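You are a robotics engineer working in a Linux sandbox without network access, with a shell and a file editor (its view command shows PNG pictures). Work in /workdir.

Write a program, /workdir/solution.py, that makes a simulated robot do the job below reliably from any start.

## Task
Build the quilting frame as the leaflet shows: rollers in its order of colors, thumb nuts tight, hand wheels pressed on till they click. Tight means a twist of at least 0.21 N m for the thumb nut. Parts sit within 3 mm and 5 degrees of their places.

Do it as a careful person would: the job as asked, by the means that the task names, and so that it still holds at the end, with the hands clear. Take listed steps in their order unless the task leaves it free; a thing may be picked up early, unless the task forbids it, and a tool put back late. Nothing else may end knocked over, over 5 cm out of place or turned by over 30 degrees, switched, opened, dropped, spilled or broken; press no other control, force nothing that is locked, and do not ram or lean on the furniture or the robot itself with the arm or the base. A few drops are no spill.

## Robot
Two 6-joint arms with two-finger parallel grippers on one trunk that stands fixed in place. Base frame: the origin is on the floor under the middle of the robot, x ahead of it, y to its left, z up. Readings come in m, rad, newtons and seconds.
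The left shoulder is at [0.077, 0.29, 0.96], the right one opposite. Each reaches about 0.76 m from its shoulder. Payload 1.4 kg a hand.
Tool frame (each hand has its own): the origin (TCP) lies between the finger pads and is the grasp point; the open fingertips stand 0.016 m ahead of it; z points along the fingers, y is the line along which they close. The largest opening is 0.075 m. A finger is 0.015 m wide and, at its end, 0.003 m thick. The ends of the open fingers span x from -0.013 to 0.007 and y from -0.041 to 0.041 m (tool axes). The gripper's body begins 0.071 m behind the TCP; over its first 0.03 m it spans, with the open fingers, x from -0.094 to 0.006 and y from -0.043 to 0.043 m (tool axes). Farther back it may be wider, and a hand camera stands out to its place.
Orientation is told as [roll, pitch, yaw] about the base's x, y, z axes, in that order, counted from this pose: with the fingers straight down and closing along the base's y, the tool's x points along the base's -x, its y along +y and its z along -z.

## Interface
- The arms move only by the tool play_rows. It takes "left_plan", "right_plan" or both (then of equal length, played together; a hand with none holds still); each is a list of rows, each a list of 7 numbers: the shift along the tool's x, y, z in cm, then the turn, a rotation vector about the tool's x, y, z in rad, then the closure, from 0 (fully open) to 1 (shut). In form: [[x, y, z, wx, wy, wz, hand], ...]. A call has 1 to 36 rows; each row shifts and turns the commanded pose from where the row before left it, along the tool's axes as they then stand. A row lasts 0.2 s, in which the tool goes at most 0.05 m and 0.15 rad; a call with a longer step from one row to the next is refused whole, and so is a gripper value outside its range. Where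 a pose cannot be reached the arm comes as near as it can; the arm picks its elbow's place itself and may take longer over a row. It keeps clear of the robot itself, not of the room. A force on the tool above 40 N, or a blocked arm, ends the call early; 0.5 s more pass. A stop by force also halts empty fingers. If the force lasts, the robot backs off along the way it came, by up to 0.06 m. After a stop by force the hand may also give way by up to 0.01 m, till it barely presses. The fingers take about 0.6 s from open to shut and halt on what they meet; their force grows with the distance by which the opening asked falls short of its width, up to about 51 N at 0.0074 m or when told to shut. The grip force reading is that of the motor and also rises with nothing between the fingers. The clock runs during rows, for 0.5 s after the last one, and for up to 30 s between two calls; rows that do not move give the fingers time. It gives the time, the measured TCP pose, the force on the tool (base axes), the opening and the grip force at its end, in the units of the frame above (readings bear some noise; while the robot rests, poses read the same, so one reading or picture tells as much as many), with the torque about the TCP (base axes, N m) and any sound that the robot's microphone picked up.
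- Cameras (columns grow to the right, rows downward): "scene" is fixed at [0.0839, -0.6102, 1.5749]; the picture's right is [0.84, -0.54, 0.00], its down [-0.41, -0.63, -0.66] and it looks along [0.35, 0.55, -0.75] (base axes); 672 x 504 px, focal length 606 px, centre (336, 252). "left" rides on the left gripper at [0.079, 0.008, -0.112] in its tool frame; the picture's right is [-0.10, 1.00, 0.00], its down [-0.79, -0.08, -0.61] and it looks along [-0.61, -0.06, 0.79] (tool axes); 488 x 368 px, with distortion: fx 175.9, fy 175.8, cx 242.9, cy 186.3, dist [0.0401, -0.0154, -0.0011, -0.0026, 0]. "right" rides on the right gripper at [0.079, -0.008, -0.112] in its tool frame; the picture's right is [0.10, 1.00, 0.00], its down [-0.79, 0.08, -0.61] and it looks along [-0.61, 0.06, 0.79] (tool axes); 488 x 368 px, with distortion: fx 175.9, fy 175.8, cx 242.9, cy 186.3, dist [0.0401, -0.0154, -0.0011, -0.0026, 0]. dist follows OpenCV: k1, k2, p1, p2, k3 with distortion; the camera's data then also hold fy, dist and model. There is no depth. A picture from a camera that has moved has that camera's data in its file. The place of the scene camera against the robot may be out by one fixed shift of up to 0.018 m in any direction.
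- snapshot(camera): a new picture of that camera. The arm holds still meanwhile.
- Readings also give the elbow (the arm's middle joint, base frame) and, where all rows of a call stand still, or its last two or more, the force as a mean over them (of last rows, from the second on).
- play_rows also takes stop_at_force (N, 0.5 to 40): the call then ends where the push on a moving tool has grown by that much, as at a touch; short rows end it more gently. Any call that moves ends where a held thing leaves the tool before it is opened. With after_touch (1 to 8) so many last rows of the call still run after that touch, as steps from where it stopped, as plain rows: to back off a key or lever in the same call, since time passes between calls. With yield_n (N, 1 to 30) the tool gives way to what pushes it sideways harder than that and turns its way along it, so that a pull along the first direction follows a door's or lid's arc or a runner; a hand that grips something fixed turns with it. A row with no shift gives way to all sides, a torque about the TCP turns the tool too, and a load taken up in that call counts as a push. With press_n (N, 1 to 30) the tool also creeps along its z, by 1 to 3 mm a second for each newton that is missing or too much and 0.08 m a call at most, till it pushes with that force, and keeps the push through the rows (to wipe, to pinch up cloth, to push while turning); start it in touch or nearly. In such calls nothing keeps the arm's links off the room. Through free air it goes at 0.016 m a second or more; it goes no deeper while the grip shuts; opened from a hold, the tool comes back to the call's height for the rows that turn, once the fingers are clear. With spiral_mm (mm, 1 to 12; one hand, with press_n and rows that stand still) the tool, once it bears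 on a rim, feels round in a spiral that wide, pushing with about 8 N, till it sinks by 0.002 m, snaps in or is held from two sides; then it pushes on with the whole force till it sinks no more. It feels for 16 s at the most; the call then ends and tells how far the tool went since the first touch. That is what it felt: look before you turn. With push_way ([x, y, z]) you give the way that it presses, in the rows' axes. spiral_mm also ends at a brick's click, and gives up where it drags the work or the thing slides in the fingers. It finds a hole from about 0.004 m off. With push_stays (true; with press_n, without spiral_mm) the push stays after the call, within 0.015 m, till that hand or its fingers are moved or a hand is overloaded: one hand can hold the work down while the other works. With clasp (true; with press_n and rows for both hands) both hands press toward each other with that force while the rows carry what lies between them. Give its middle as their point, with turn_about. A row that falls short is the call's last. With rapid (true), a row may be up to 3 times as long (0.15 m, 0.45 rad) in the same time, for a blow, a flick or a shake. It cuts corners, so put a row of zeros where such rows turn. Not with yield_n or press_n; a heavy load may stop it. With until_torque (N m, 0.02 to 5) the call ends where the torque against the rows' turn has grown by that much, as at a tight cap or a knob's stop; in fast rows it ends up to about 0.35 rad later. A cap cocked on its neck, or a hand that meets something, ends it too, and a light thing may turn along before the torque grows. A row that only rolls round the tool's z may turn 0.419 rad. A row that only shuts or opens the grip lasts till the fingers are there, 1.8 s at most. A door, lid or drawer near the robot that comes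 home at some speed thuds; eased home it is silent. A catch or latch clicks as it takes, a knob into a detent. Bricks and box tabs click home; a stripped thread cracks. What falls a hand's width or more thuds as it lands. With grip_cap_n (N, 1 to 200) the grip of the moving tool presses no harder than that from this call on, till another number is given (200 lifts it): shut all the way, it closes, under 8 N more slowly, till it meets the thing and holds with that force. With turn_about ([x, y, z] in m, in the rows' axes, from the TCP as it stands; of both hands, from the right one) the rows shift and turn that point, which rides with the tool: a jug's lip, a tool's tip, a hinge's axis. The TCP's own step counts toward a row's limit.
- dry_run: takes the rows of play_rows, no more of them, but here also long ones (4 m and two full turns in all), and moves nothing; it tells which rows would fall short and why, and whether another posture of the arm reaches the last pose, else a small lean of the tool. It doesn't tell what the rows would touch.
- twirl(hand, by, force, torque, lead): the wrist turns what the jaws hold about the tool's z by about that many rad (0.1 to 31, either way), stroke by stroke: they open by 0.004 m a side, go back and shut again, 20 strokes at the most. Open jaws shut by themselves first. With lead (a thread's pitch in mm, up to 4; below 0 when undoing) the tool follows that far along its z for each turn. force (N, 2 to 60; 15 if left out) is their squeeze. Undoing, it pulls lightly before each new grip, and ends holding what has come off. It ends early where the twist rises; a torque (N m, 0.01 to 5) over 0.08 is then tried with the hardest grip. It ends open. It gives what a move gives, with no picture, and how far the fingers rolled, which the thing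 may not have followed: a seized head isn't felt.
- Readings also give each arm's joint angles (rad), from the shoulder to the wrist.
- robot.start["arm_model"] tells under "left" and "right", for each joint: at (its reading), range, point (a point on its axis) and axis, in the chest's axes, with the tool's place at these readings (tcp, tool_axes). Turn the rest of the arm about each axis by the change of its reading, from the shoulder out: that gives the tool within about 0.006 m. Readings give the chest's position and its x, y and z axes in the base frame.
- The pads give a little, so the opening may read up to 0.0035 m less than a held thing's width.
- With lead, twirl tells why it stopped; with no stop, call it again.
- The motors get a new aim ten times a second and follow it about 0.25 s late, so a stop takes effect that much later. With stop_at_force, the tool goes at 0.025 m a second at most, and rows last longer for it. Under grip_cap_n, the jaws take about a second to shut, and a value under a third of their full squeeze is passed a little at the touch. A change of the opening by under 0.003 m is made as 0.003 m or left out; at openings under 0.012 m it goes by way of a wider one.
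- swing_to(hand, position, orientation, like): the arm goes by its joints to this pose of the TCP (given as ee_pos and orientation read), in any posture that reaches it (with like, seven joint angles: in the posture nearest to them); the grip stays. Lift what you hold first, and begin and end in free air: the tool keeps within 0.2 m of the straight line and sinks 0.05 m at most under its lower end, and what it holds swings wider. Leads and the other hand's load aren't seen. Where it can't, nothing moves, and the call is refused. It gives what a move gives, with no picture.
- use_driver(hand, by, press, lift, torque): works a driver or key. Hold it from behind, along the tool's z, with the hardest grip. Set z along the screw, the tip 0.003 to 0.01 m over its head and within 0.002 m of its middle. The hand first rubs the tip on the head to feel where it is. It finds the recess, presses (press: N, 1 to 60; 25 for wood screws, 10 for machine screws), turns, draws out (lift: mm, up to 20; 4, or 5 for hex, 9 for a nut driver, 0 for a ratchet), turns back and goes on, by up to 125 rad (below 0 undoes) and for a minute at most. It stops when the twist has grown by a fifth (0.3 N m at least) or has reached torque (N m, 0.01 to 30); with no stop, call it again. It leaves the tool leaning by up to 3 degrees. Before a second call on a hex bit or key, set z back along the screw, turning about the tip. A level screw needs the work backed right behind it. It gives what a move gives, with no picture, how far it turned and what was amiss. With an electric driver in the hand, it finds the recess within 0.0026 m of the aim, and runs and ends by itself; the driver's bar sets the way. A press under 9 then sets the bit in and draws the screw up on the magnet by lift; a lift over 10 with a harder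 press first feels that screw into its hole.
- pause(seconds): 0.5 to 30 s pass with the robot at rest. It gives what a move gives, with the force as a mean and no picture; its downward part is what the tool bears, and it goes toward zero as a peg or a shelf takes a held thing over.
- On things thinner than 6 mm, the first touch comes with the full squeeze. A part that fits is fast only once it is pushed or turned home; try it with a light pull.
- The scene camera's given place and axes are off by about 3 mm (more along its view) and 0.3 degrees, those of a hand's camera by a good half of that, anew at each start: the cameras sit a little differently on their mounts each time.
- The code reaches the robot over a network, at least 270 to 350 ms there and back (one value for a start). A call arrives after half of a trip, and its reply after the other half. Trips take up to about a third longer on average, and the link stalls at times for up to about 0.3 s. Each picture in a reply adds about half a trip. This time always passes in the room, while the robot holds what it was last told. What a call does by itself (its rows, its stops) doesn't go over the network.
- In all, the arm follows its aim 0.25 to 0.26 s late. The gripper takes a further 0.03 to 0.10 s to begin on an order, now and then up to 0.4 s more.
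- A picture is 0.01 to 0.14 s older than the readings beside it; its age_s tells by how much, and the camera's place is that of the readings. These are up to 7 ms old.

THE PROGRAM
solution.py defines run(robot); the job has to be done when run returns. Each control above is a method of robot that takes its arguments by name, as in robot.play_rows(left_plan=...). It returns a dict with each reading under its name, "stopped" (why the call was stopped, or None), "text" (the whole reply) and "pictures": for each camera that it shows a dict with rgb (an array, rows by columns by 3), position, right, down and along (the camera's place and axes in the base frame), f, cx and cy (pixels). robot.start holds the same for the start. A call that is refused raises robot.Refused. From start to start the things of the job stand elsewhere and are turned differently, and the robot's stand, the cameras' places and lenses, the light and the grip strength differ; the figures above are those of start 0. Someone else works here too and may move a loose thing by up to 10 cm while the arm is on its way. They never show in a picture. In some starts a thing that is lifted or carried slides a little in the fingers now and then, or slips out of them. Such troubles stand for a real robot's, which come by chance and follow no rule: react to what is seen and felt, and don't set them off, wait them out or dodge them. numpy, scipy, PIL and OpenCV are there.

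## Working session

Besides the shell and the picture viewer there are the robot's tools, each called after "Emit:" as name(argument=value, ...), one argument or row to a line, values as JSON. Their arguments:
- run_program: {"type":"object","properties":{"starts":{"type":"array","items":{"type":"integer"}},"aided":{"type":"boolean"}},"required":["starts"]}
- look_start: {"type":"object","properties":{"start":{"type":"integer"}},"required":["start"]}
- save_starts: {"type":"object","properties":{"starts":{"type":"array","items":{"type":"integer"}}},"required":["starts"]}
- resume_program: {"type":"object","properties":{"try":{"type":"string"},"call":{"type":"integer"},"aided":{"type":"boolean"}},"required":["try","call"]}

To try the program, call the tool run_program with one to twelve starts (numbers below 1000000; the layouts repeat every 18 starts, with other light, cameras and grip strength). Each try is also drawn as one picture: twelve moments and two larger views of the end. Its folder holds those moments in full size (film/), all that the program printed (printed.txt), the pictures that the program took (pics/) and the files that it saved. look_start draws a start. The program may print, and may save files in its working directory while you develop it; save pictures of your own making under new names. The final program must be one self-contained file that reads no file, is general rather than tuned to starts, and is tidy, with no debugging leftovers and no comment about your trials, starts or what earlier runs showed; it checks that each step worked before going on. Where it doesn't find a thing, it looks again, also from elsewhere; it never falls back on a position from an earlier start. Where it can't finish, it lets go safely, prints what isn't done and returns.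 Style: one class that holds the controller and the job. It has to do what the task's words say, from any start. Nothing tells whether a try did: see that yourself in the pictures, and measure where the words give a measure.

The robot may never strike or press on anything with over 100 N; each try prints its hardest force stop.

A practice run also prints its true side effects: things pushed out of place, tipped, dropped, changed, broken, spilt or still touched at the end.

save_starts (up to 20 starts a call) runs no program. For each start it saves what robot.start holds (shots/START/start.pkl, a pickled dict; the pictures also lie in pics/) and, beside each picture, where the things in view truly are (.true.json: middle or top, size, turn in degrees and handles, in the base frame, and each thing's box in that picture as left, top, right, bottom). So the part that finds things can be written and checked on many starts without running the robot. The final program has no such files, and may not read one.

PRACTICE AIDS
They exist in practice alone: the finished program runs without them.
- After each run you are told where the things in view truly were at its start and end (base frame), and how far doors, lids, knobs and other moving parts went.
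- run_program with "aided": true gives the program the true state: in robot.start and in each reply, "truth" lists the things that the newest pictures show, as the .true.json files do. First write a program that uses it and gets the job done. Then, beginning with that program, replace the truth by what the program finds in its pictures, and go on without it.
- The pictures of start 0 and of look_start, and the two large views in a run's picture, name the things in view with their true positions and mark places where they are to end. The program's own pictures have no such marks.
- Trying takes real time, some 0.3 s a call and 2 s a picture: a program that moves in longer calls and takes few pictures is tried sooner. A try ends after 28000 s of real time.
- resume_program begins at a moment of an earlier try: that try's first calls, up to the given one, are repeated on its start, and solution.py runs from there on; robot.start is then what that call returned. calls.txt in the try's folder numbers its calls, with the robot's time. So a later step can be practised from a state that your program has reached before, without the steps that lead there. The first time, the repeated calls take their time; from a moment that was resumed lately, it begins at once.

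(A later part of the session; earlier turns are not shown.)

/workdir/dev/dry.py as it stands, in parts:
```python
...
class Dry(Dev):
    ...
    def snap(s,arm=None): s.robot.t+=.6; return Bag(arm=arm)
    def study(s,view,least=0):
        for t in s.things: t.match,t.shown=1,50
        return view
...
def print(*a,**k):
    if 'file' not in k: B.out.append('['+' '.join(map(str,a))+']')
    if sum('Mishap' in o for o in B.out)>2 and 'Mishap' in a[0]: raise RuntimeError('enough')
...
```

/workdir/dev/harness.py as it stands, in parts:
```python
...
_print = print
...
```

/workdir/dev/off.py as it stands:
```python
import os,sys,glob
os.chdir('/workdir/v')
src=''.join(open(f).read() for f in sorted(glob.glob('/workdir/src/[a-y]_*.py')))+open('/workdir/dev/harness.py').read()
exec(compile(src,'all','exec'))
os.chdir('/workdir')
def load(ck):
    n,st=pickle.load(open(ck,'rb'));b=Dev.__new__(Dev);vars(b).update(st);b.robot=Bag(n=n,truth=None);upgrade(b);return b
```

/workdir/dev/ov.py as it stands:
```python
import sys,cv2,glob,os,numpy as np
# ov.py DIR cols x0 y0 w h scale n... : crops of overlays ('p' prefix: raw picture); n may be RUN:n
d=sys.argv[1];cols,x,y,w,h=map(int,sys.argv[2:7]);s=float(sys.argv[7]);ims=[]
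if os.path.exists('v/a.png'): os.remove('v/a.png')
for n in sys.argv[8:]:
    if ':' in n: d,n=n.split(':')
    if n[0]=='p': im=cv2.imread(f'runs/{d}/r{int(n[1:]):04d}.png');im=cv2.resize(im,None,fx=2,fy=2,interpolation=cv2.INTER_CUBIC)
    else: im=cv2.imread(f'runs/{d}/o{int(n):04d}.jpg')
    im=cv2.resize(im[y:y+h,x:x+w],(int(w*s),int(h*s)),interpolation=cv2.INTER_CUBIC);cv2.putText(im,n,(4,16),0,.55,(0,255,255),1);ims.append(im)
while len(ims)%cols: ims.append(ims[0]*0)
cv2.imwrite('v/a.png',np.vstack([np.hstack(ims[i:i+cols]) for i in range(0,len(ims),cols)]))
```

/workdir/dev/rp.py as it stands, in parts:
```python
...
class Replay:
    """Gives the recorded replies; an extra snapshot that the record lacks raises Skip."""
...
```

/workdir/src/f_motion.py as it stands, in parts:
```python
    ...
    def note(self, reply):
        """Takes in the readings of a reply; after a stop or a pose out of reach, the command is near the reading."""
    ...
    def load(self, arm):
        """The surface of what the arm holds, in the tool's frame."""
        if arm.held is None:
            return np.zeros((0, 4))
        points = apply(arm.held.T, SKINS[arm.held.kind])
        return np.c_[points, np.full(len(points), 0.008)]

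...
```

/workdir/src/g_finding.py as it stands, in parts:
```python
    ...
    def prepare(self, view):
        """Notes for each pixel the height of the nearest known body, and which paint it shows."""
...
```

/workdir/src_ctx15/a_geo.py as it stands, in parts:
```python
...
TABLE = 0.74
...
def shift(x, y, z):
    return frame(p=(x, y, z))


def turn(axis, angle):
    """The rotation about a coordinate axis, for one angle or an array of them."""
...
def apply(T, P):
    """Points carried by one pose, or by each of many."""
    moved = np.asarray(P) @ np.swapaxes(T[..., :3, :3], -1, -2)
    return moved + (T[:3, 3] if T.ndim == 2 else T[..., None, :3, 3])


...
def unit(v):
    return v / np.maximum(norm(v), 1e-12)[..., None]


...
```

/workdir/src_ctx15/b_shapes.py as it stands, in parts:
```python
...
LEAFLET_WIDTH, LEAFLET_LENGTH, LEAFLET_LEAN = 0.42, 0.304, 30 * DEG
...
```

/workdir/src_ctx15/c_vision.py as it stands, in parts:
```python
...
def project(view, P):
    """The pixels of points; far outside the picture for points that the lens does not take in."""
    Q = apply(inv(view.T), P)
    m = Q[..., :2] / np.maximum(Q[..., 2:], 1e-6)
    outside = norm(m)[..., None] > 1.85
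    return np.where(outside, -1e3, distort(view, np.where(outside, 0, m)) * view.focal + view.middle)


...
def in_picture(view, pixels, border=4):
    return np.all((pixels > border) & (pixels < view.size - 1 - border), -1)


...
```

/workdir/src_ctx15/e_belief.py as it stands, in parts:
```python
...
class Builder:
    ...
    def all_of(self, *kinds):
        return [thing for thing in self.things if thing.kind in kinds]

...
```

View /workdir/v/a.png

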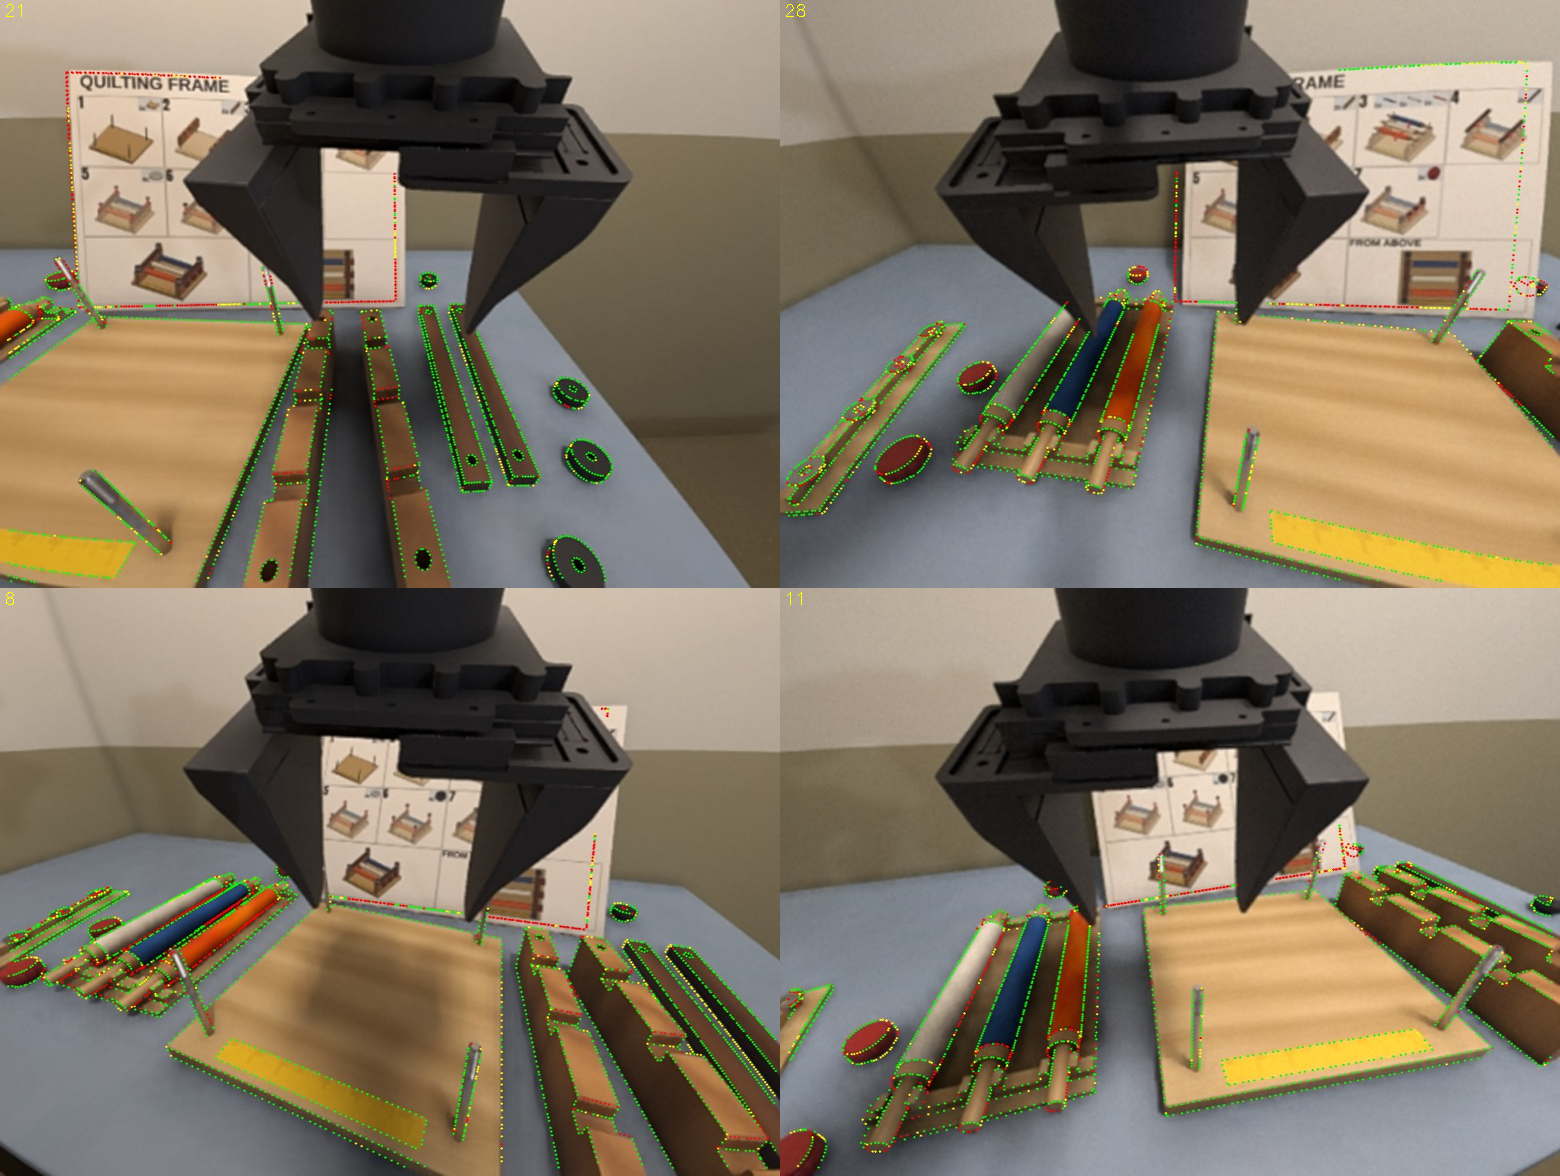

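```bash
cd /workdir && for d in runs/034_start* runs/032_start*; do echo -n "$d: "; grep -m1 -n "LEAFLET" $d/log.txt | cut -d: -f1 | { read n; head -$n $d/log.txt | tail -22 | grep -o -E "(left|right|scene) jump.* le[0-9]+/[0-9]+" | sed -E 's/^(.).* le([0-9]+\/[0-9]+)/\1\2/' | tr '\n' ' '; }; grep -m1 LEAFLET $d/log.txt | sed -E 's/.*LEAFLET//' | cut -c1-150; done; python3 - <<'E'
import json,glob
f=sorted(glob.glob('/workdir/shots/*/pics/*scene*.true.json'))
print(len(f), f[:3])
t=json.load(open(f[0]))
print([x['name'] for x in t] if isinstance(t,list) else t.keys())
E
ls shots
```

```text
runs/034_start109: r5/232 s6/365 r2/112 l3/167 s6/367 r5/226 l3/183 l6/170 r5/233 s6/364 s6/367 l3/165 r2/116 l3/184 r4/225 l5/170  (0.030039200815196093, ('orange', 'white', 'blue')) (0.47998642055088864, ('orange', 'blue', 'white'))
runs/034_start110: r6/146 s8/411 r3/84 l6/107 s7/414 r3/205 l5/198 l7/122 r6/144 s8/412 l5/109 r4/79 l5/202 s7/415 r3/209 l6/118  (0.053149265264195875, ('orange', 'white', 'blue')) (0.4817645392887059, ('orange', 'blue', 'white'))
runs/034_start112: r6/221 s8/386 r3/109 l4/161 s8/386 l4/208 r4/213 l7/139 s8/389 l5/157 r5/225 s8/386 r4/109 l5/207 r4/212 l6/135  (0.04865162009057998, ('orange', 'white', 'blue')) (0.492279482598754, ('orange', 'blue', 'white'))
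runs/034_start113: s7/512 r4/192 s7/514 r6/142 l4/158 l6/197 r4/227 l7/174 s7/513 r4/192 s7/514 l4/158 l6/196 r5/143 r4/227 l6/174  (0.017796122394303917, ('orange', 'white', 'blue')) (0.48966522390687045, ('orange', 'blue', 'white'))
runs/034_start114: s7/494 s7/494 r0/144 l2/306 l0/227 r2/338 l0/98 r1/318 r1/57 l2/228 l2/168 r3/253 r2/296 l0/103 l1/341 l1/215 l0/174 r3/199 r3/226 l0/40  (0.044190954975024004, ('orange', 'white', 'blue')) (0.49289438452484485, ('orange', 'blue', 'white'))
runs/034_start115: r6/259 r5/155 l5/96 r7/208 l5/164 s8/388 l6/253 r6/317 r6/354 r5/130 s8/388 s8/389 l6/223 l6/212 l6/351 r6/259 r4/156 l5/96  (0.03368777736367886, ('orange', 'white', 'blue')) (0.46962850448746657, ('orange', 'blue', 'white'))
runs/034_start118: r5/208 r5/93 l4/215 s7/325 l3/219 r4/189 s7/323 l6/159 r5/204 l4/213 l3/218 r4/93 s7/325 r4/186 s7/324 l6/157  (0.05027372926751646, ('orange', 'white', 'blue')) (0.49116397440142606, ('orange', 'blue', 'white'))
runs/034_start119: r4/188 r4/255 s8/276 r5/198 s7/181 r7/265 r5/153 r4/181 r4/252 r7/266 s8/277 r2/197 s7/181 r5/153  (0.06657476908806478, ('orange', 'white', 'blue')) (0.49944192610629734, ('orange', 'blue', 'white'))
runs/034_start121: r7/233 s9/437 l5/137 r7/108 s9/437 l6/172 r5/212 l6/174 r7/234 s9/436 l5/139 r7/107 s9/437 l6/172 l6/175 r5/211  (0.034663246933873744, ('orange', 'white', 'blue')) (0.4947013424826125, ('orange', 'blue', 'white'))
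runs/034_start122: l6/291 r5/142 l6/154 l1/4 s7/411 s7/410 r7/157 l4/234 s7/409 l5/87 l4/166 l3/213 r7/295 r4/57 r7/231 r7/192 l6/291 r5/141 l6/154 l1/4  (0.027356252126633496, ('orange', 'white', 'blue')) (0.4883603180653909, ('orange', 'blue', 'white'))
runs/034_start124: s7/332 s7/334 s7/335 s7/334 r0/168 l1/289 r3/328 l1/348 r3/358 l2/157 r2/130 l1/198 r3/306 l1/89 r3/287 l1/205 l0/172 r5/222 r1/161 l0/7  (0.17791245160466426, ('orange', 'white', 'blue')) (0.48783740937253706, ('orange', 'blue', 'white'))
runs/034_start125: r5/205 r4/133 l5/152 r3/205 s9/309 l5/228 s8/310 l7/120 r5/200 l6/153 r4/118 l5/227 s9/310 r3/205 l7/120 s8/308  (0.03848483231130527, ('orange', 'white', 'blue')) (0.48029281718689404, ('orange', 'blue', 'white'))
runs/032_start101: r1/205 r5/188 s6/341 r4/254 r4/329 r4/299 r2/209 s6/342 s7/293 r5/241 r2/278 r4/250 r3/193 r4/209 r3/205 r5/189  (0.08726985189525108, ('orange', 'white', 'blue')) (0.4975689644188607, ('orange', 'blue', 'white'))
runs/032_start102: r5/196 s6/408 s6/406 r4/142 l4/181 l4/152 r3/226 l5/105 r5/203 s6/407 s6/406 r4/145 l4/182 l4/148 r3/226 l5/103  (0.05426833326856146, ('orange', 'white', 'blue')) (0.4861620909419771, ('orange', 'blue', 'white'))
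runs/032_start108: s5/486 r4/140 r2/95 l3/120 s5/487 r5/246 l3/171 l5/199 s5/486 r4/138 s5/486 l3/118 l3/171 r2/96 r5/246 l5/191  (0.04097818420601342, ('orange', 'white', 'blue')) (0.5061464215007616, ('orange', 'blue', 'white'))
runs/032_start87: r6/206 s7/419 r5/94 l4/79 s7/418 l5/155 r3/158 l5/166 r6/207 s7/419 s7/417 l5/157 l4/101 r5/93 r3/159 l5/162  (0.05644187294789907, ('orange', 'white', 'blue')) (0.4728024695311457, ('orange', 'blue', 'white'))
runs/032_start88: r7/161 s8/375 r6/138 l7/95 s8/377 l6/172 r7/118 l8/142 s8/378 r6/170 s8/376 l7/94 r6/143 l6/172 r7/119 l8/141  (0.03267686935804821, ('orange', 'white', 'blue')) (0.48871007391714477, ('orange', 'blue', 'white'))
runs/032_start91: s8/454 r6/226 s8/456 r6/111 l4/134 r5/220 l5/171 l6/169 s8/455 r6/225 s8/456 l4/134 r6/114 l5/171 r5/219 l6/169  (0.04431668199674509, ('orange', 'white', 'blue')) (0.4403859336761183, ('orange', 'blue', 'white'))
runs/032_start93: s6/453 r5/226 s6/453 r4/116 l4/122 l4/182 r6/175 l6/173 s6/448 r5/220 s6/450 r4/118 l4/122 l4/179 l6/169 r6/175  (0.09347487214682114, ('orange', 'white', 'blue')) (0.45866242254852013, ('orange', 'blue', 'white'))
runs/032_start94: r7/263 r6/208 l7/152 l7/171 s8/417 r6/232 l6/277 r7/355 s8/418 r5/94 s8/418 l6/211 l5/228 r6/329 l7/362 r7/261 r6/208 l7/152  (0.05756210516162647, ('orange', 'white', 'blue')) (0.4534701992816431, ('orange', 'blue', 'white'))
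runs/032_start96: l5/364 l6/157 r4/241 l0/8 s7/439 s7/440 r4/229 l4/321 r6/377 l4/188 r5/317 r4/95 s7/441 l6/241 l6/227 r5/258 l5/363 l6/157 r4/240 l1/8  (0.038369351908284624, ('orange', 'white', 'blue')) (0.4806184857261199, ('orange', 'blue', 'white'))
runs/032_start97: r5/227 r5/165 s7/401 l5/171 l5/215 s7/382 r4/152 l5/96 r6/227 l5/170 r6/159 l5/210 s7/378 s7/402 r4/152 l5/97  (0.04703338451632681, ('orange', 'white', 'blue')) (0.4867283166505976, ('orange', 'blue', 'white'))
runs/032_start98: r4/224 s6/453 l4/175 r2/133 s6/455 l4/216 r2/227 l5/164 s6/456 r4/221 l4/176 s6/459 r2/138 l4/218 r2/228 l5/165  (0.030364367465403354, ('orange', 'white', 'blue')) (0.467265242583589, ('orange', 'blue', 'white'))
runs/032_start99: r5/267 s7/469 r7/170 l3/152 s8/438 l5/196 r5/212 l3/41 r5/265 s7/470 l3/154 r7/177 l5/195 s8/436 r5/212 l4/44  (0.04222964213177674, ('orange', 'white', 'blue')) (0.4741363565935989, ('orange', 'blue', 'white'))
18 ['/workdir/shots/0/pics/000_scene.true.json', '/workdir/shots/1/pics/000_scene.true.json', '/workdir/shots/10/pics/000_scene.true.json']
dict_keys(['time_s', 'things'])
0
1
10
11
12
13
14
15
16
17
2
3
4
5
6
7
8
9
```

```bash
cd /workdir && python3 dev/ov.py 034_start114 1 0 0 1344 1008 1 1; cat dev/harness.py
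```

```text
# ================= dev harness
import pickle, time, json, os, sys
np.set_printoptions(precision=3, suppress=True, linewidth=200, legacy="1.25")
U = np.array([1e3]*3+[180/np.pi]*3)
LOG = open('log.txt', 'w')
def log(*a): print(*a, file=LOG, flush=True)
KIND = {'frame base':'base','side cheek':'cheek','cap rail':'rail','washer':'washer','hand wheel':'wheel','thumb nut':'nut'}
def true_pose(t):
    k = KIND.get(t['name'], t['name'].split()[0]); c = t['centre']
    T = shift(c[0], c[1], t['foot_top_z'][0]) @ turn(Z, (t['yaw']+90)*DEG)
    if k in COLORS: T = shift(*c) @ turn(Z, (t['yaw']+90)*DEG) @ shift(.0065, 0, 0)
    return k, T
class Proxy:
    def __init__(s, r, n=0): s.r = r; s.n = n; s.start = r.start; s.Refused = r.Refused; s.truth = r.start.get('truth'); s.rec = []
    def __getattr__(s, name):
        f = getattr(s.r, name)
        def call(**kw):
            s.n += 1; r = f(**kw)
            if r.get('truth'): s.truth = r['truth']
            s.rec.append((s.n, name, kw, {k: v for k, v in r.items() if k != 'pictures'}))
            extra = {k: v for k, v in r.items() if 'sound' in k or 'heard' in k}
            if r.get('stopped') or extra: log('   !!', s.n, name, r.get('stopped'), extra)
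            return r
        return call
class Dev(Builder):
    save_views = True
    def __getstate__(s): return {k: v for k, v in vars(s).items() if k not in ('robot', 'fetch', 'loose')}
    def say(s, *a): log(f'[{s.robot.n} t={s.reply.get("t",0):.0f} w={time.time()-T0:.0f}]', *a)
    def checkpoint(s, name):
        s.say('CHECKPOINT', name); st = s.__getstate__(); st.pop('views', 0); st['reply'] = {k: v for k, v in s.reply.items() if k != 'pictures'}
        pickle.dump((s.robot.n, st), open(f'ck_{name}.pkl', 'wb'))
    def note(s, r):
        super().note(r)
        if s.robot.rec: s.robot.rec[-1][3]['plant'] = {n: (posture(a.foot, a.command), a.angles, levers(a.foot, a.angles, s.reading(a)[:3,3], np.array(r[n+'_ft_force']), np.array(r[n+'_wrist_torque']))) for n, a in s.arms.items()}
    def find_again(s, t):
        s.checkpoint('lost%d' % s.robot.n); super().find_again(t); s.say('FIND', t.kind, 'lost' if t.lost else (t.T[:3,3], t.T[2,:3]), ['%.2f/%.2f' % (o.match, o.merit) for o in s.offers[:4]]); s.compare(t)
    def close_up(s, f): s.say('CLOSEUP'); super().close_up(f); s.say('CLOSED'); s.compare(s.base)
    def slide_frame(s, T):
        s.say('SLIDE', (T[:2,3], round(heading(T)/DEG)), sorted([round(m, 2) for m, _ in getattr(s, 'options', [])])[-1:]); super().slide_frame(T); s.compare(s.base)
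    def set_down(s, arm, T, R): s.say('SETDOWN', T[:3,3], T[2,:3], R[2,:3]); super().set_down(arm, T, R)
    def drag(s, t):
        s.say('DRAG', t.kind, s.pose(t)[:3,3]); s.checkpoint('drag%d' % s.robot.n); s.compare(t); r = super().drag(t); s.say('DRAGGED', r, s.pose(t)[:3,3]); s.compare(t); return r
    def pull(s, t, p):
        s.say('PULL', s.pose(t)[:3,3], p.arm.name, 'stroke', p.stroke, 'tilt %.0f' % (np.arccos(-p.tool[2,2])/DEG)); super().pull(t, p); s.say('PULLED', s.pose(t)[:3,3], '%.2f' % t.match)
    def plan_strokes(s, seat, bodies=None):
        p = super().plan_strokes(seat, bodies)
        if sys._getframe(1).f_code.co_name != 'tighten': return p
        s.say('STROKES', p.arm.name, 'span %.0f tilt %.0f' % ((p.begin-p.end)/DEG, np.arccos(-p.grasp.pose[2,2])/DEG)); return p
    def stroke(s, nut, plan, drag):
        s.compare(s.base); return super().stroke(nut, plan, drag)
    def feel_in(s, arm, way):
        super().feel_in(arm, way); s.say('FEEL', (inv(s.pose(s.base)) @ s.pose(arm.held))[:3,3]*1e3, [v for k, v in s.reply.items() if 'first touch' in k])
    def install(s, f):
        super().install(f); s.checkpoint('k%d' % sum(g.done for st in s.stages for g in st))
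    def survey(s):
        super().survey(); s.say('lost', [t.kind for t in s.things if t.lost]); s.checkpoint('survey')
    def put(s, f):
        s.say('PUT', f.kind, f.seat[:3,3]); super().put(f); s.say('SEATED', f.kind, 'out %.1f match %.2f shown %.0f paint %.2f' % (s.seated[0]*1e3, *s.seated[1:])); s.compare(f.thing)
    def snap(s, arm=None):
        v = super().snap(arm); v.n = s.robot.n; v.truth = s.robot.truth; return v
    def absorb(s, view, *a):
        A = s.pose(view.camera); held = [(a.held, a.held.T) for a in s.arms.values() if a.held]
        super().absorb(view, *a)
        s.say('look', view.n, view.arm.name if view.arm else 'scene', 'jump', gap(view.T, A)*U, ' '.join('%s%.0f/%.0f' % (t.kind[:2], t.match*10, t.shown) for t in s.things if not t.lost and t.shown > 3),
              *['held moved %s' % (gap(t.T, T)*U) for t, T in held])
        if s.save_views:
            k = 2; im = cv2.resize(view.rgb[..., ::-1].astype(np.uint8), None, fx=k, fy=k, interpolation=cv2.INTER_CUBIC)
            for e, r in view.edges:
                for p, x in zip((e.pixels+.5)*k-.5, np.abs(r)):
                    if abs(p).max() < 5000: cv2.circle(im, tuple(np.rint(p*8).astype(int)), 6, (0,255,0) if x < .5 else (0,255,255) if x < 1 else (0,0,255), -1, cv2.LINE_AA, 3)
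            cv2.imwrite(f'o{view.n:04d}.jpg', im[::-1, ::-1] if view.arm else im, [1, 88])
    def steer(s, arm, T, **o):
        r = super().steer(arm, T, **o)
        s.say('  steer', arm.name[0], 'err', (gap(s.pose(arm.tool), T)*U).round(1), 'F', s.reply[arm.name+'_ft_force'], 'z %.1f' % ((s.pose(arm.tool)[2,3]-TABLE)*1e3))
        return r
    def take(s, thing, plan):
        s.say('TAKE', thing.kind, s.pose(thing)[:3,3], plan.arm.name, 'merit %.2f' % plan.merit, plan.grasp.pose[:3,3]*1e3, 'w %.0f tilt %.0f' % (plan.grasp.width*1e3, np.arccos(-(s.pose(thing) @ plan.start @ plan.grasp.pose)[2,2])/DEG))
        super().take(thing, plan); s.compare(thing)
    def release(s, arm, *a):
        t = arm.held; s.compare(t); super().release(arm, *a)
    def set_jaws(s, openings, **o):
        super().set_jaws(openings, **o)
        s.say('  jaws', [(a.name[0], round(w, 4), a.opening, s.reply[a.name+'_gripper_force']) for a, w in openings])
    def compare(s, thing):
        c = [true_pose(t) + (t,) for t in s.robot.truth or []]; c = [x for x in c if x[0] == thing.kind]
        if c:
            P = s.pose(thing); _, T, t = min(c, key=lambda x: norm(x[1][:3,3]-P[:3,3]))
            s.say('  truth', thing.kind, 'belief-true', ((P[:3,3]-T[:3,3])*1e3).round(1), 'yaw %.1f' % (heading(P)/DEG), *[v for k, v in t.items() if k not in ('box','size','name')])
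T0 = time.time()
_print = print
def print(*a, **k):
    if 'file' in k: return _print(*a, **k)
    log('PRINT', *a); _print(*a)
def upgrade(b):
    if len(b.stages) != 6: b.stages = make_stages([f.kind for f in b.stages[1]])
    for st, new in zip(b.stages, make_stages([f.kind for f in b.stages[1]])):
        for f, g in zip(st, new): vars(f).update({k: v for k, v in vars(g).items() if k not in ('thing', 'done')})
    for a in b.arms.values(): vars(a).setdefault('grasp', None); vars(a).setdefault('flops', [])
    for t in b.things: vars(t).setdefault('origin', t.T)
    vars(b).setdefault('halt', ''); b.table.fence[0].paint = PAINT['robot']
def begin(robot, ck=None):
    if ck:
        n, st = pickle.load(open(ck, 'rb')); b = Dev.__new__(Dev); vars(b).update(st); b.robot = Proxy(robot, n)
        for a in b.arms.values(): vars(a).setdefault('trips', 5); vars(a).setdefault('way_out', None); vars(b).setdefault('heard', '')
        vars(b.table).setdefault('backdrop', [box((b.table.near, b.table.near + 0.5), both(1), (-0.03, 0), 'table'), b.table.fence[-1]]); upgrade(b)
        return b
    return Dev(Proxy(robot))
def run(robot):
    import traceback
    def miss(f):
        st = pickle.load(open(f, 'rb'))[1]; s = robot.start
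        if 'left_ee_pos' in s: return sum(norm(np.subtract(s[n + '_ee_pos'], st['reply'][n + '_ee_pos'])) for n in ARMS)
        return min([norm((links(a.foot, a.angles)[-1] @ a.mount)[:3, 3] - s['pictures'][n]['position']) for n, a in st['arms'].items() if n in s['pictures']] + [0.002])
    ck = min(CK, key=miss) if CK else None; log('CK', ck)
    b = begin(robot, ck)
    try: script(b)
    except Exception: log(traceback.format_exc()); print(traceback.format_exc()[-500:])
    finally: pickle.dump(b.robot.rec, open('rec.pkl', 'wb'))
```

View /workdir/v/a.png

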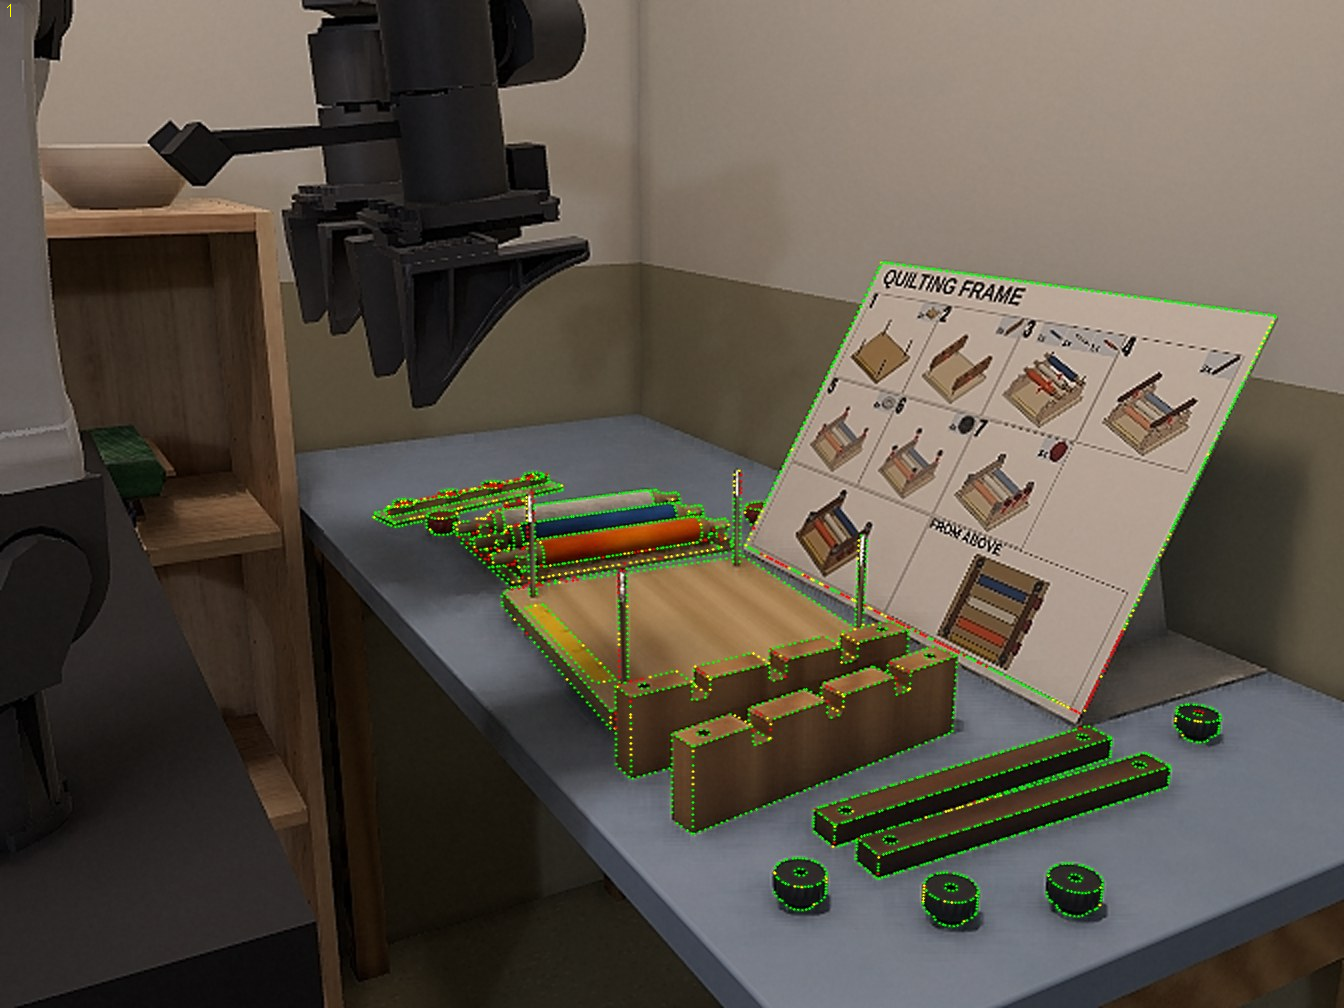

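```bash
cd /workdir && cat >> dev/rp.py <<'E'
def views_of(b, run, first, last):
    """The recorded pictures between two calls, as views of the loaded builder."""
    b.robot = Replay(run, 0); b.save_views = False; views = []
    for n in sorted(b.robot.pics):
        if first <= n <= last:
            b.robot.n = n - 1; cam = b.robot.by[n][2]['camera']
            k = max([m for m in b.robot.by if m < n and b.robot.by[m][1] == 'play_rows'], default=None)
            if k:
                lo = max([m for m in b.robot.pics if m < n], default=0)
                for m in range(lo + 1, n):
                    if b.robot.by[m][1] == 'play_rows': Builder.note(b, dict(b.robot.by[m][3]))
            views.append(b.snap(b.arms.get(cam)))
    return views
E
cat > dev/q58.py <<'E'
exec(open('/workdir/dev/rp.py').read())
from scipy.optimize import minimize
for run in sys.argv[1:]:
    b = load(f'runs/{run}/ck_survey.pkl'); last = b.robot.n
    lf = b.all_of('leaflet')[0]
    views = views_of(b, run, 1, last)
    for v in views: b.study(v); b.prepare(v)
    grey = [cv2.GaussianBlur(v.tone, (0, 0), .5) for v in views]
    def corners(p):
        T = lf.T @ shift(p[0], p[1], 0) @ turn(Z, p[2]) @ turn(Y, LEAFLET_LEAN + p[5])
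        W, L = LEAFLET_WIDTH + p[3], LEAFLET_LENGTH + p[4]
        return apply(T, [(0, -W/2, .003), (0, W/2, .003), (0, W/2, L), (0, -W/2, L)])
    t = np.linspace(.02, .98, 40)[:, None]
    def score(p, d=1.2):
        c = corners(p); mid = c.mean(0); total = 0
        P = np.vstack([c[i] + t * (c[(i+1) % 4] - c[i]) for i in range(4)])
        inn = np.vstack([np.tile(unit(c[(i+2) % 4] - c[(i+1) % 4]), (40, 1)) for i in range(4)])
        al = np.vstack([np.tile(unit(c[(i+1) % 4] - c[i]), (40, 1)) for i in range(4)])
        for v, g in zip(views, grey):
            px = project(v, P); w = unit(project(v, P + 1e-3 * al) - px)[:, ::-1] * (1, -1)
            w *= np.sign(np.sum(w * (project(v, P + 1e-3 * inn) - px), 1))[:, None]
            ok = in_picture(v, px, 8)
            s = lambda q, im: cv2.remap(im, q[None].astype(np.float32), None, cv2.INTER_LINEAR)[0]
            ok &= s(px, v.cover) < TABLE + .001
            diff = s(px + d * w, g) - s(px - d * w, g)
            total += np.sum(ok * np.tanh(8 * diff[:, 0]))
        return total
    rng = np.random.default_rng(0); best = []
    for rep in range(2):
        m, sd = np.zeros(6), np.array([.015, .02, .02, .015, .012, .02]); C = np.diag(sd)
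        for it, d in enumerate([4, 4, 3, 3, 2, 2, 1.5, 1.2, 1.2, 1, 1, 1]):
            tries = m + rng.standard_normal((120, 6)) @ C.T; sc = np.array([score(p, d) for p in tries]); top = tries[np.argsort(-sc)[:18]]
            m = top.mean(0); C = np.linalg.cholesky(1.3 * np.cov(top.T) + .1 * C @ C.T)
        _print(run, 'score %.0f (was %.0f)' % (score(m, 1), score(0 * m, 1)), 'dx dy yaw W L lean', (m * (1e3, 1e3, 57.3, 1e3, 1e3, 57.3)).round(1), 'at', corners(m)[:2].mean(0).round(3), flush=True)
E
python3 dev/q58.py 034_start114 032_start96 034_start124 032_start88 034_start109 032_start91 034_start112 2>&1 | tail -20
```

```text
034_start114 score 1385 (was 435) dx dy yaw W L lean [-11.4 -10.4  -1.3   1.9  -0.   -0.8] at [ 0.691 -0.059  0.743]
034_start114 score 1385 (was 435) dx dy yaw W L lean [-11.6 -10.5  -1.2   1.7  -0.2  -0.9] at [ 0.691 -0.059  0.743]
032_start96 score 1103 (was 1066) dx dy yaw W L lean [ 0.4  0.1  0.1  1.4  0.7 -0.4] at [ 0.688 -0.06   0.743]
032_start96 score 1104 (was 1066) dx dy yaw W L lean [ 0.3  0.2  0.1  1.3  0.8 -0.4] at [ 0.688 -0.06   0.743]
034_start124 score 1284 (was 415) dx dy yaw W L lean [-14.3 -22.4  -1.2   2.2  -0.1  -0.9] at [ 0.694 -0.086  0.743]
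034_start124 score 1289 (was 415) dx dy yaw W L lean [-14.5 -22.4  -1.1   2.5   0.1  -0.9] at [ 0.694 -0.086  0.743]
032_start88 score 476 (was 410) dx dy yaw W L lean [ 3.8 -0.  -0.1 -0.2 -0.3 -1. ] at [ 0.683 -0.079  0.743]
032_start88 score 475 (was 410) dx dy yaw W L lean [ 3.6 -0.1 -0.1 -0.3 -0.3 -1. ] at [ 0.683 -0.079  0.743]
034_start109 score 472 (was 417) dx dy yaw W L lean [ 2.4 -1.8  0.8  2.2  0.7 -0.3] at [ 0.704 -0.078  0.743]
034_start109 score 472 (was 417) dx dy yaw W L lean [ 2.4 -1.9  0.8  2.   0.7 -0.3] at [ 0.704 -0.078  0.743]
032_start91 score 485 (was 477) dx dy yaw W L lean [ 0.6 -0.3 -0.1  1.6 -0.  -0.3] at [ 0.687 -0.082  0.744]
032_start91 score 485 (was 477) dx dy yaw W L lean [ 0.5 -0.3 -0.1  1.5  0.1 -0.2] at [ 0.687 -0.082  0.744]
034_start112 score 490 (was 447) dx dy yaw W L lean [ 2.9 -0.3  0.1  0.6 -0.8 -0.6] at [ 0.693 -0.075  0.744]
034_start112 score 490 (was 447) dx dy yaw W L lean [ 2.7 -0.3  0.2  0.7 -0.6 -0.6] at [ 0.693 -0.075  0.744]
```

```bash
cd /workdir && cat src/f_motion.py | sed -n 1,110p; grep -n "INVENTORY" -A3 src/d_reach.py; grep -n "HOLDERS" -A6 src/d_reach.py; python3 -c "
import json
t=json.load(open('shots/6/pics/000_scene.true.json'))['things']
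for x in t: print(x)
"; for d in runs/0[23]*_start*; do [ -f $d/ck_survey.pkl ] && [ -f $d/rec.pkl ] && echo -n "$(basename $d) "; done
```

```text
    # ------------------------------------------------------------ moving the arms

    def set_angles(self, arm, reading):
        angles = posture(arm.foot, reading)
        arm.play = np.clip(arm.play - (angles - arm.angles), -BACKLASH, BACKLASH)
        arm.angles = angles

    def note(self, reply):
        """Takes in the readings of a reply; after a stop or a pose out of reach, the command is near the reading."""
        self.reply, self.heard = reply, self.heard + str(reply.get("heard", ""))
        self.halt = reply["stopped"] or next((key for key in reply if "hand out of reach" in key), "")
        for arm in self.arms.values():
            reading = self.reading(arm)
            self.set_angles(arm, reading)
            arm.opening = reply[arm.name + "_opening"]
            if self.halt:
                arm.command, arm.trips = reading, 0

    def angles_for(self, arm, T, straightest=-np.pi):
        """What the joints must read for the tool to truly stand at these poses."""
        true = posture(arm.root.T, T @ inv(arm.tool.T), straightest)
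        return true - self.bend(arm, true)

    def play(self, courses, pace=0.04, still=0, **options):
        """Runs arms together through equally many postures; a course is (arm, postures) or has closures too."""
        ways = [[arm.command, *links(arm.foot, np.asarray(postures))[-1]] for arm, postures, *_ in courses]
        limits = (pace, (0.42 if options.get("rapid") else 0.14) * min(1, pace / 0.02))
        sizes = [[norm(gap(B, A).reshape(2, 3)) / limits for A, B in zip(way, way[1:])] for way in ways]
        counts = np.ceil(np.max(sizes, (0, 2))).clip(1).astype(int)
        plans = {}
        for (arm, postures, *closures), way in zip(courses, ways):
            closures = closures[0] if closures else [arm.closure] * len(postures)
            poses = np.concatenate([[way[0]]] + [between(A, B, n) for A, B, n in zip(way, way[1:], counts)])
            steps = inv(poses[:-1]) @ poses[1:]
            turns = Rotation.from_matrix(steps[:, :3, :3]).as_rotvec()
            rows = np.c_[100 * steps[:, :3, 3], turns, np.repeat(closures, counts)].tolist()
            arm.command, arm.closure = way[-1], float(closures[-1])
            plans[arm.name + "_plan"] = rows + [[0.0] * 6 + [arm.closure]] * still
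        for first in range(0, counts.sum() + still, 36):
            self.note(self.robot.play_rows(**{key: rows[first:first + 36] for key, rows in plans.items()}, **options))
            if self.halt:
                return False
        return True

    def steer(self, arm, T, learning=0.1):
        """One slow step to the pose, commanded ahead by what the joints' friction holds back.

        The sticky wrist joints are left alone where they are nearly right; the others make up for them.
        Of what the step misses, the share called learning is added to later commands.
        """
        start, point = arm.angles, self.reading(arm)[:3, 3]
        need = self.angles_for(arm, T) - start
        moves = np.array([levers(arm.foot, start, point, way) for way in np.eye(3)])
        idle = need[3:] * (np.abs(need[3:]) < 0.006)
        need += np.r_[np.linalg.solve(moves[:, :3], moves[:, 3:] @ idle), -idle]
        share = np.clip(np.abs(need) / 0.004, 0, 1)
        lead = np.clip(posture(arm.foot, arm.command) - start - arm.bias, -FRICTION, FRICTION)
        lead += share * (np.sign(need) * FRICTION - lead)
        if not self.play([(arm, [start + need + lead + arm.bias])], pace=0.002, still=2):
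            raise Trouble(f"the {arm.name} hand did not get through: {self.halt}")
        arm.bias = np.clip(arm.bias + learning * share * (start + need - arm.angles), -0.02, 0.02)

    def straight(self, moves, pace):
        """The courses that take each arm's tool along a straight line to its pose."""
        count = int(max(norm(gap(T, self.pose(arm.tool))[:3]) for arm, T in moves) / pace) + 1
        ways = [(arm, self.angles_for(arm, between(self.pose(arm.tool), T, count), -1.03)) for arm, T in moves]
        return [(arm, (way + arm.bias).clip(*limits(arm))) for arm, way in ways]

    def glide(self, arm, T, pace=0.02):
        self.run_free(self.straight([(arm, T)], pace), 1.2 * pace)

    def strain(self, arm, point, force, torque=0):
        """How far the joints must be commanded ahead for the hand to exert a force at a point, and a torque."""
        return levers(arm.root.T, arm.angles + self.bend(arm, arm.angles), point, force, torque) / STIFFNESS

    def relax(self, arms):
        """Takes the strain off the arms: they are told to be where they are."""
        self.play([(arm, [arm.angles]) for arm in arms], pace=0.012, still=1)

    def set_jaws(self, openings, **options):
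        """Opens or shuts each hand to its width and waits for the fingers."""
        self.play([(arm, [posture(arm.foot, arm.command)], [np.clip(1 - width / STROKE, 0, 1)])
                   for arm, width in openings], still=2, **options)

    def obstacles(self, without=(), arms=()):
        """All that a hand could meet; the frame counts at its last known place even while it is sought."""
        skipped = [*without, *(arm.held for arm in self.arms.values())]
        known = [t for t in self.things if not t.lost or t is self.base and self.stages]
        bodies = [(self.pose(t), SHAPES[t.kind]) for t in known if not any(t is s for s in skipped)]
        bodies += [(self.table.T, self.table.fence), (np.eye(4), TRUNK)]
        for arm in arms:
            joints = links(arm.root.T, arm.angles + arm.joints.T)
            bodies += [(joints[-1], PALM + LENS)] + [(joints[i], solids) for i, solids in LIMBS.items()]
        return bodies

    def other(self, arm):
        return self.arms[ARMS[arm.name == ARMS[0]]]

    def load(self, arm):
        """The surface of what the arm holds, in the tool's frame."""
        if arm.held is None:
            return np.zeros((0, 4))
        points = apply(arm.held.T, SKINS[arm.held.kind])
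        return np.c_[points, np.full(len(points), 0.008)]

    def route(self, arm, T, opening):
        """Postures from here to the pose: the plain swing of the joints, or the first detour that is free."""
        start, end = arm.angles + self.bend(arm, arm.angles), posture(arm.root.T, T @ inv(arm.tool.T))
        plain = links(arm.root.T, np.linspace(start, end, 12))[-1]
155:INVENTORY = ({"base": 1}, {"leaflet": 1, "orange": 1, "blue": 1, "cheek": 2, "rail": 2},
156-             {"cradle": 1, "white": 1, "strip": 1, "wheel": 3, "nut": 4, "washer": 4})
157-PARTS = ("base", "cheek", *COLORS, "rail", "washer", "nut", "wheel")
158-HOLDERS = {"washer": ("strip", (0.11, 0.008), [shift(x, 0, RIB_TOP) for x in (-0.081, -0.027, 0.027, 0.081)]),
158:HOLDERS = {"washer": ("strip", (0.11, 0.008), [shift(x, 0, RIB_TOP) for x in (-0.081, -0.027, 0.027, 0.081)]),
159-           "white": ("cradle", (0.03, 0.07), [shift(0, y, CRADLE_AXIS) for y in SLOTS])}
160-CHEEK_TOP = BOARD_TOP + CHEEK_HEIGHT
161-RAIL_TOP = CHEEK_TOP + RAIL_HEIGHT
162-FLOORS = (0, BOARD_TOP, CHEEK_TOP, RAIL_TOP)
163-AXLE_HEIGHT = CHEEK_TOP - NOTCH_DEPTH + JOURNAL
164-STUDS = list(itertools.product((STUD_X, -STUD_X), (STUD_Y, -STUD_Y)))
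{'name': 'frame base', 'centre': [0.539, -0.027, 0.792], 'size': [0.25, 0.225, 0.105], 'yaw': -95.0, 'tilt': 0, 'foot_top_z': [0.74, 0.845], 'box': [265, 193, 422, 313]}
{'name': 'side cheek', 'centre': [0.51, -0.189, 0.767], 'size': [0.02, 0.216, 0.055], 'yaw': -89.0, 'tilt': 0, 'foot_top_z': [0.74, 0.795], 'box': [403, 191, 448, 243]}
{'name': 'cap rail', 'centre': [0.573, -0.314, 0.747], 'size': [0.02, 0.216, 0.014], 'yaw': -90.0, 'tilt': 0, 'foot_top_z': [0.74, 0.754], 'box': [383, 139, 459, 192]}
{'name': 'side cheek', 'centre': [0.509, -0.252, 0.767], 'size': [0.02, 0.216, 0.055], 'yaw': -82.0, 'tilt': 0, 'foot_top_z': [0.74, 0.795], 'box': [391, 160, 469, 224]}
{'name': 'cap rail', 'centre': [0.576, -0.355, 0.747], 'size': [0.02, 0.216, 0.014], 'yaw': -91.0, 'tilt': 0, 'foot_top_z': [0.74, 0.754], 'box': [394, 129, 434, 161]}
{'name': 'orange roller', 'centre': [0.573, 0.173, 0.76], 'size': [0.025, 0.025, 0.238], 'yaw': -92.0, 'tilt': 90, 'foot_top_z': [0.745, 0.775], 'box': [224, 251, 302, 328]}
{'name': 'white roller', 'centre': [0.577, 0.277, 0.76], 'size': [0.025, 0.025, 0.238], 'yaw': -92.0, 'tilt': 90, 'foot_top_z': [0.745, 0.775], 'box': [183, 280, 261, 361]}
{'name': 'blue roller', 'centre': [0.575, 0.225, 0.76], 'size': [0.025, 0.025, 0.238], 'yaw': -92.0, 'tilt': 90, 'foot_top_z': [0.745, 0.775], 'box': [203, 265, 282, 344]}
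{'name': 'washer', 'centre': [0.446, 0.404, 0.756], 'size': [0.022, 0.022, 0.002], 'yaw': 12.0, 'tilt': 0, 'foot_top_z': [0.755, 0.757], 'box': [209, 401, 218, 411]}
{'name': 'washer', 'centre': [0.498, 0.416, 0.756], 'size': [0.022, 0.022, 0.002], 'yaw': 12.0, 'tilt': 0, 'foot_top_z': [0.755, 0.757], 'box': [183, 387, 195, 398]}
{'name': 'washer', 'centre': [0.551, 0.428, 0.756], 'size': [0.022, 0.022, 0.002], 'yaw': 12.0, 'tilt': 0, 'foot_top_z': [0.755, 0.757], 'box': [161, 372, 173, 383]}
{'name': 'washer', 'centre': [0.604, 0.439, 0.756], 'size': [0.022, 0.022, 0.002], 'yaw': 12.0, 'tilt': 0, 'foot_top_z': [0.755, 0.757], 'box': [139, 358, 151, 369]}
{'name': 'hand wheel', 'centre': [0.465, 0.34, 0.749], 'size': [0.032, 0.032, 0.018], 'yaw': -3.0, 'tilt': 0, 'foot_top_z': [0.74, 0.758], 'box': [224, 370, 242, 388]}
{'name': 'hand wheel', 'centre': [0.545, 0.336, 0.749], 'size': [0.032, 0.032, 0.018], 'yaw': -3.0, 'tilt': 0, 'foot_top_z': [0.74, 0.758], 'box': [199, 342, 216, 359]}
{'name': 'hand wheel', 'centre': [0.759, 0.214, 0.749], 'size': [0.032, 0.032, 0.018], 'yaw': 10.0, 'tilt': 0, 'foot_top_z': [0.74, 0.758], 'box': [182, 242, 198, 257]}
{'name': 'thumb nut', 'centre': [0.42, -0.359, 0.748], 'size': [0.028, 0.028, 0.017], 'yaw': 23.0, 'tilt': 0, 'foot_top_z': [0.74, 0.757]}
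023_start1 023_start3 023_start5 023_start6 024_start0 024_start10 024_start12 024_start13 024_start14 024_start8 027_start37 027_start39 027_start40 027_start41 027_start42 027_start43 027_start45 027_start51 027_start52 027_start53 028_start54 028_start55 028_start56 028_start57 028_start58 028_start59 028_start60 028_start61 028_start62 028_start63 028_start64 028_start66 029_start72 029_start73 029_start74 029_start75 029_start76 029_start77 029_start78 029_start79 029_start80 029_start81 029_start82 029_start83 030_start101 030_start84 030_start85 030_start86 030_start87 030_start88 030_start89 030_start90 030_start93 030_start94 030_start95 030_start96 031_start76 031_start78 031_start94 031_start96 032_start101 032_start102 032_start108 032_start87 032_start88 032_start91 032_start93 032_start94 032_start96 032_start97 032_start98 032_start99 034_start109 034_start110 034_start112 034_start113 034_start114 034_start115 034_start118 034_start119 034_start121 034_start122 034_start124 034_start125 
```

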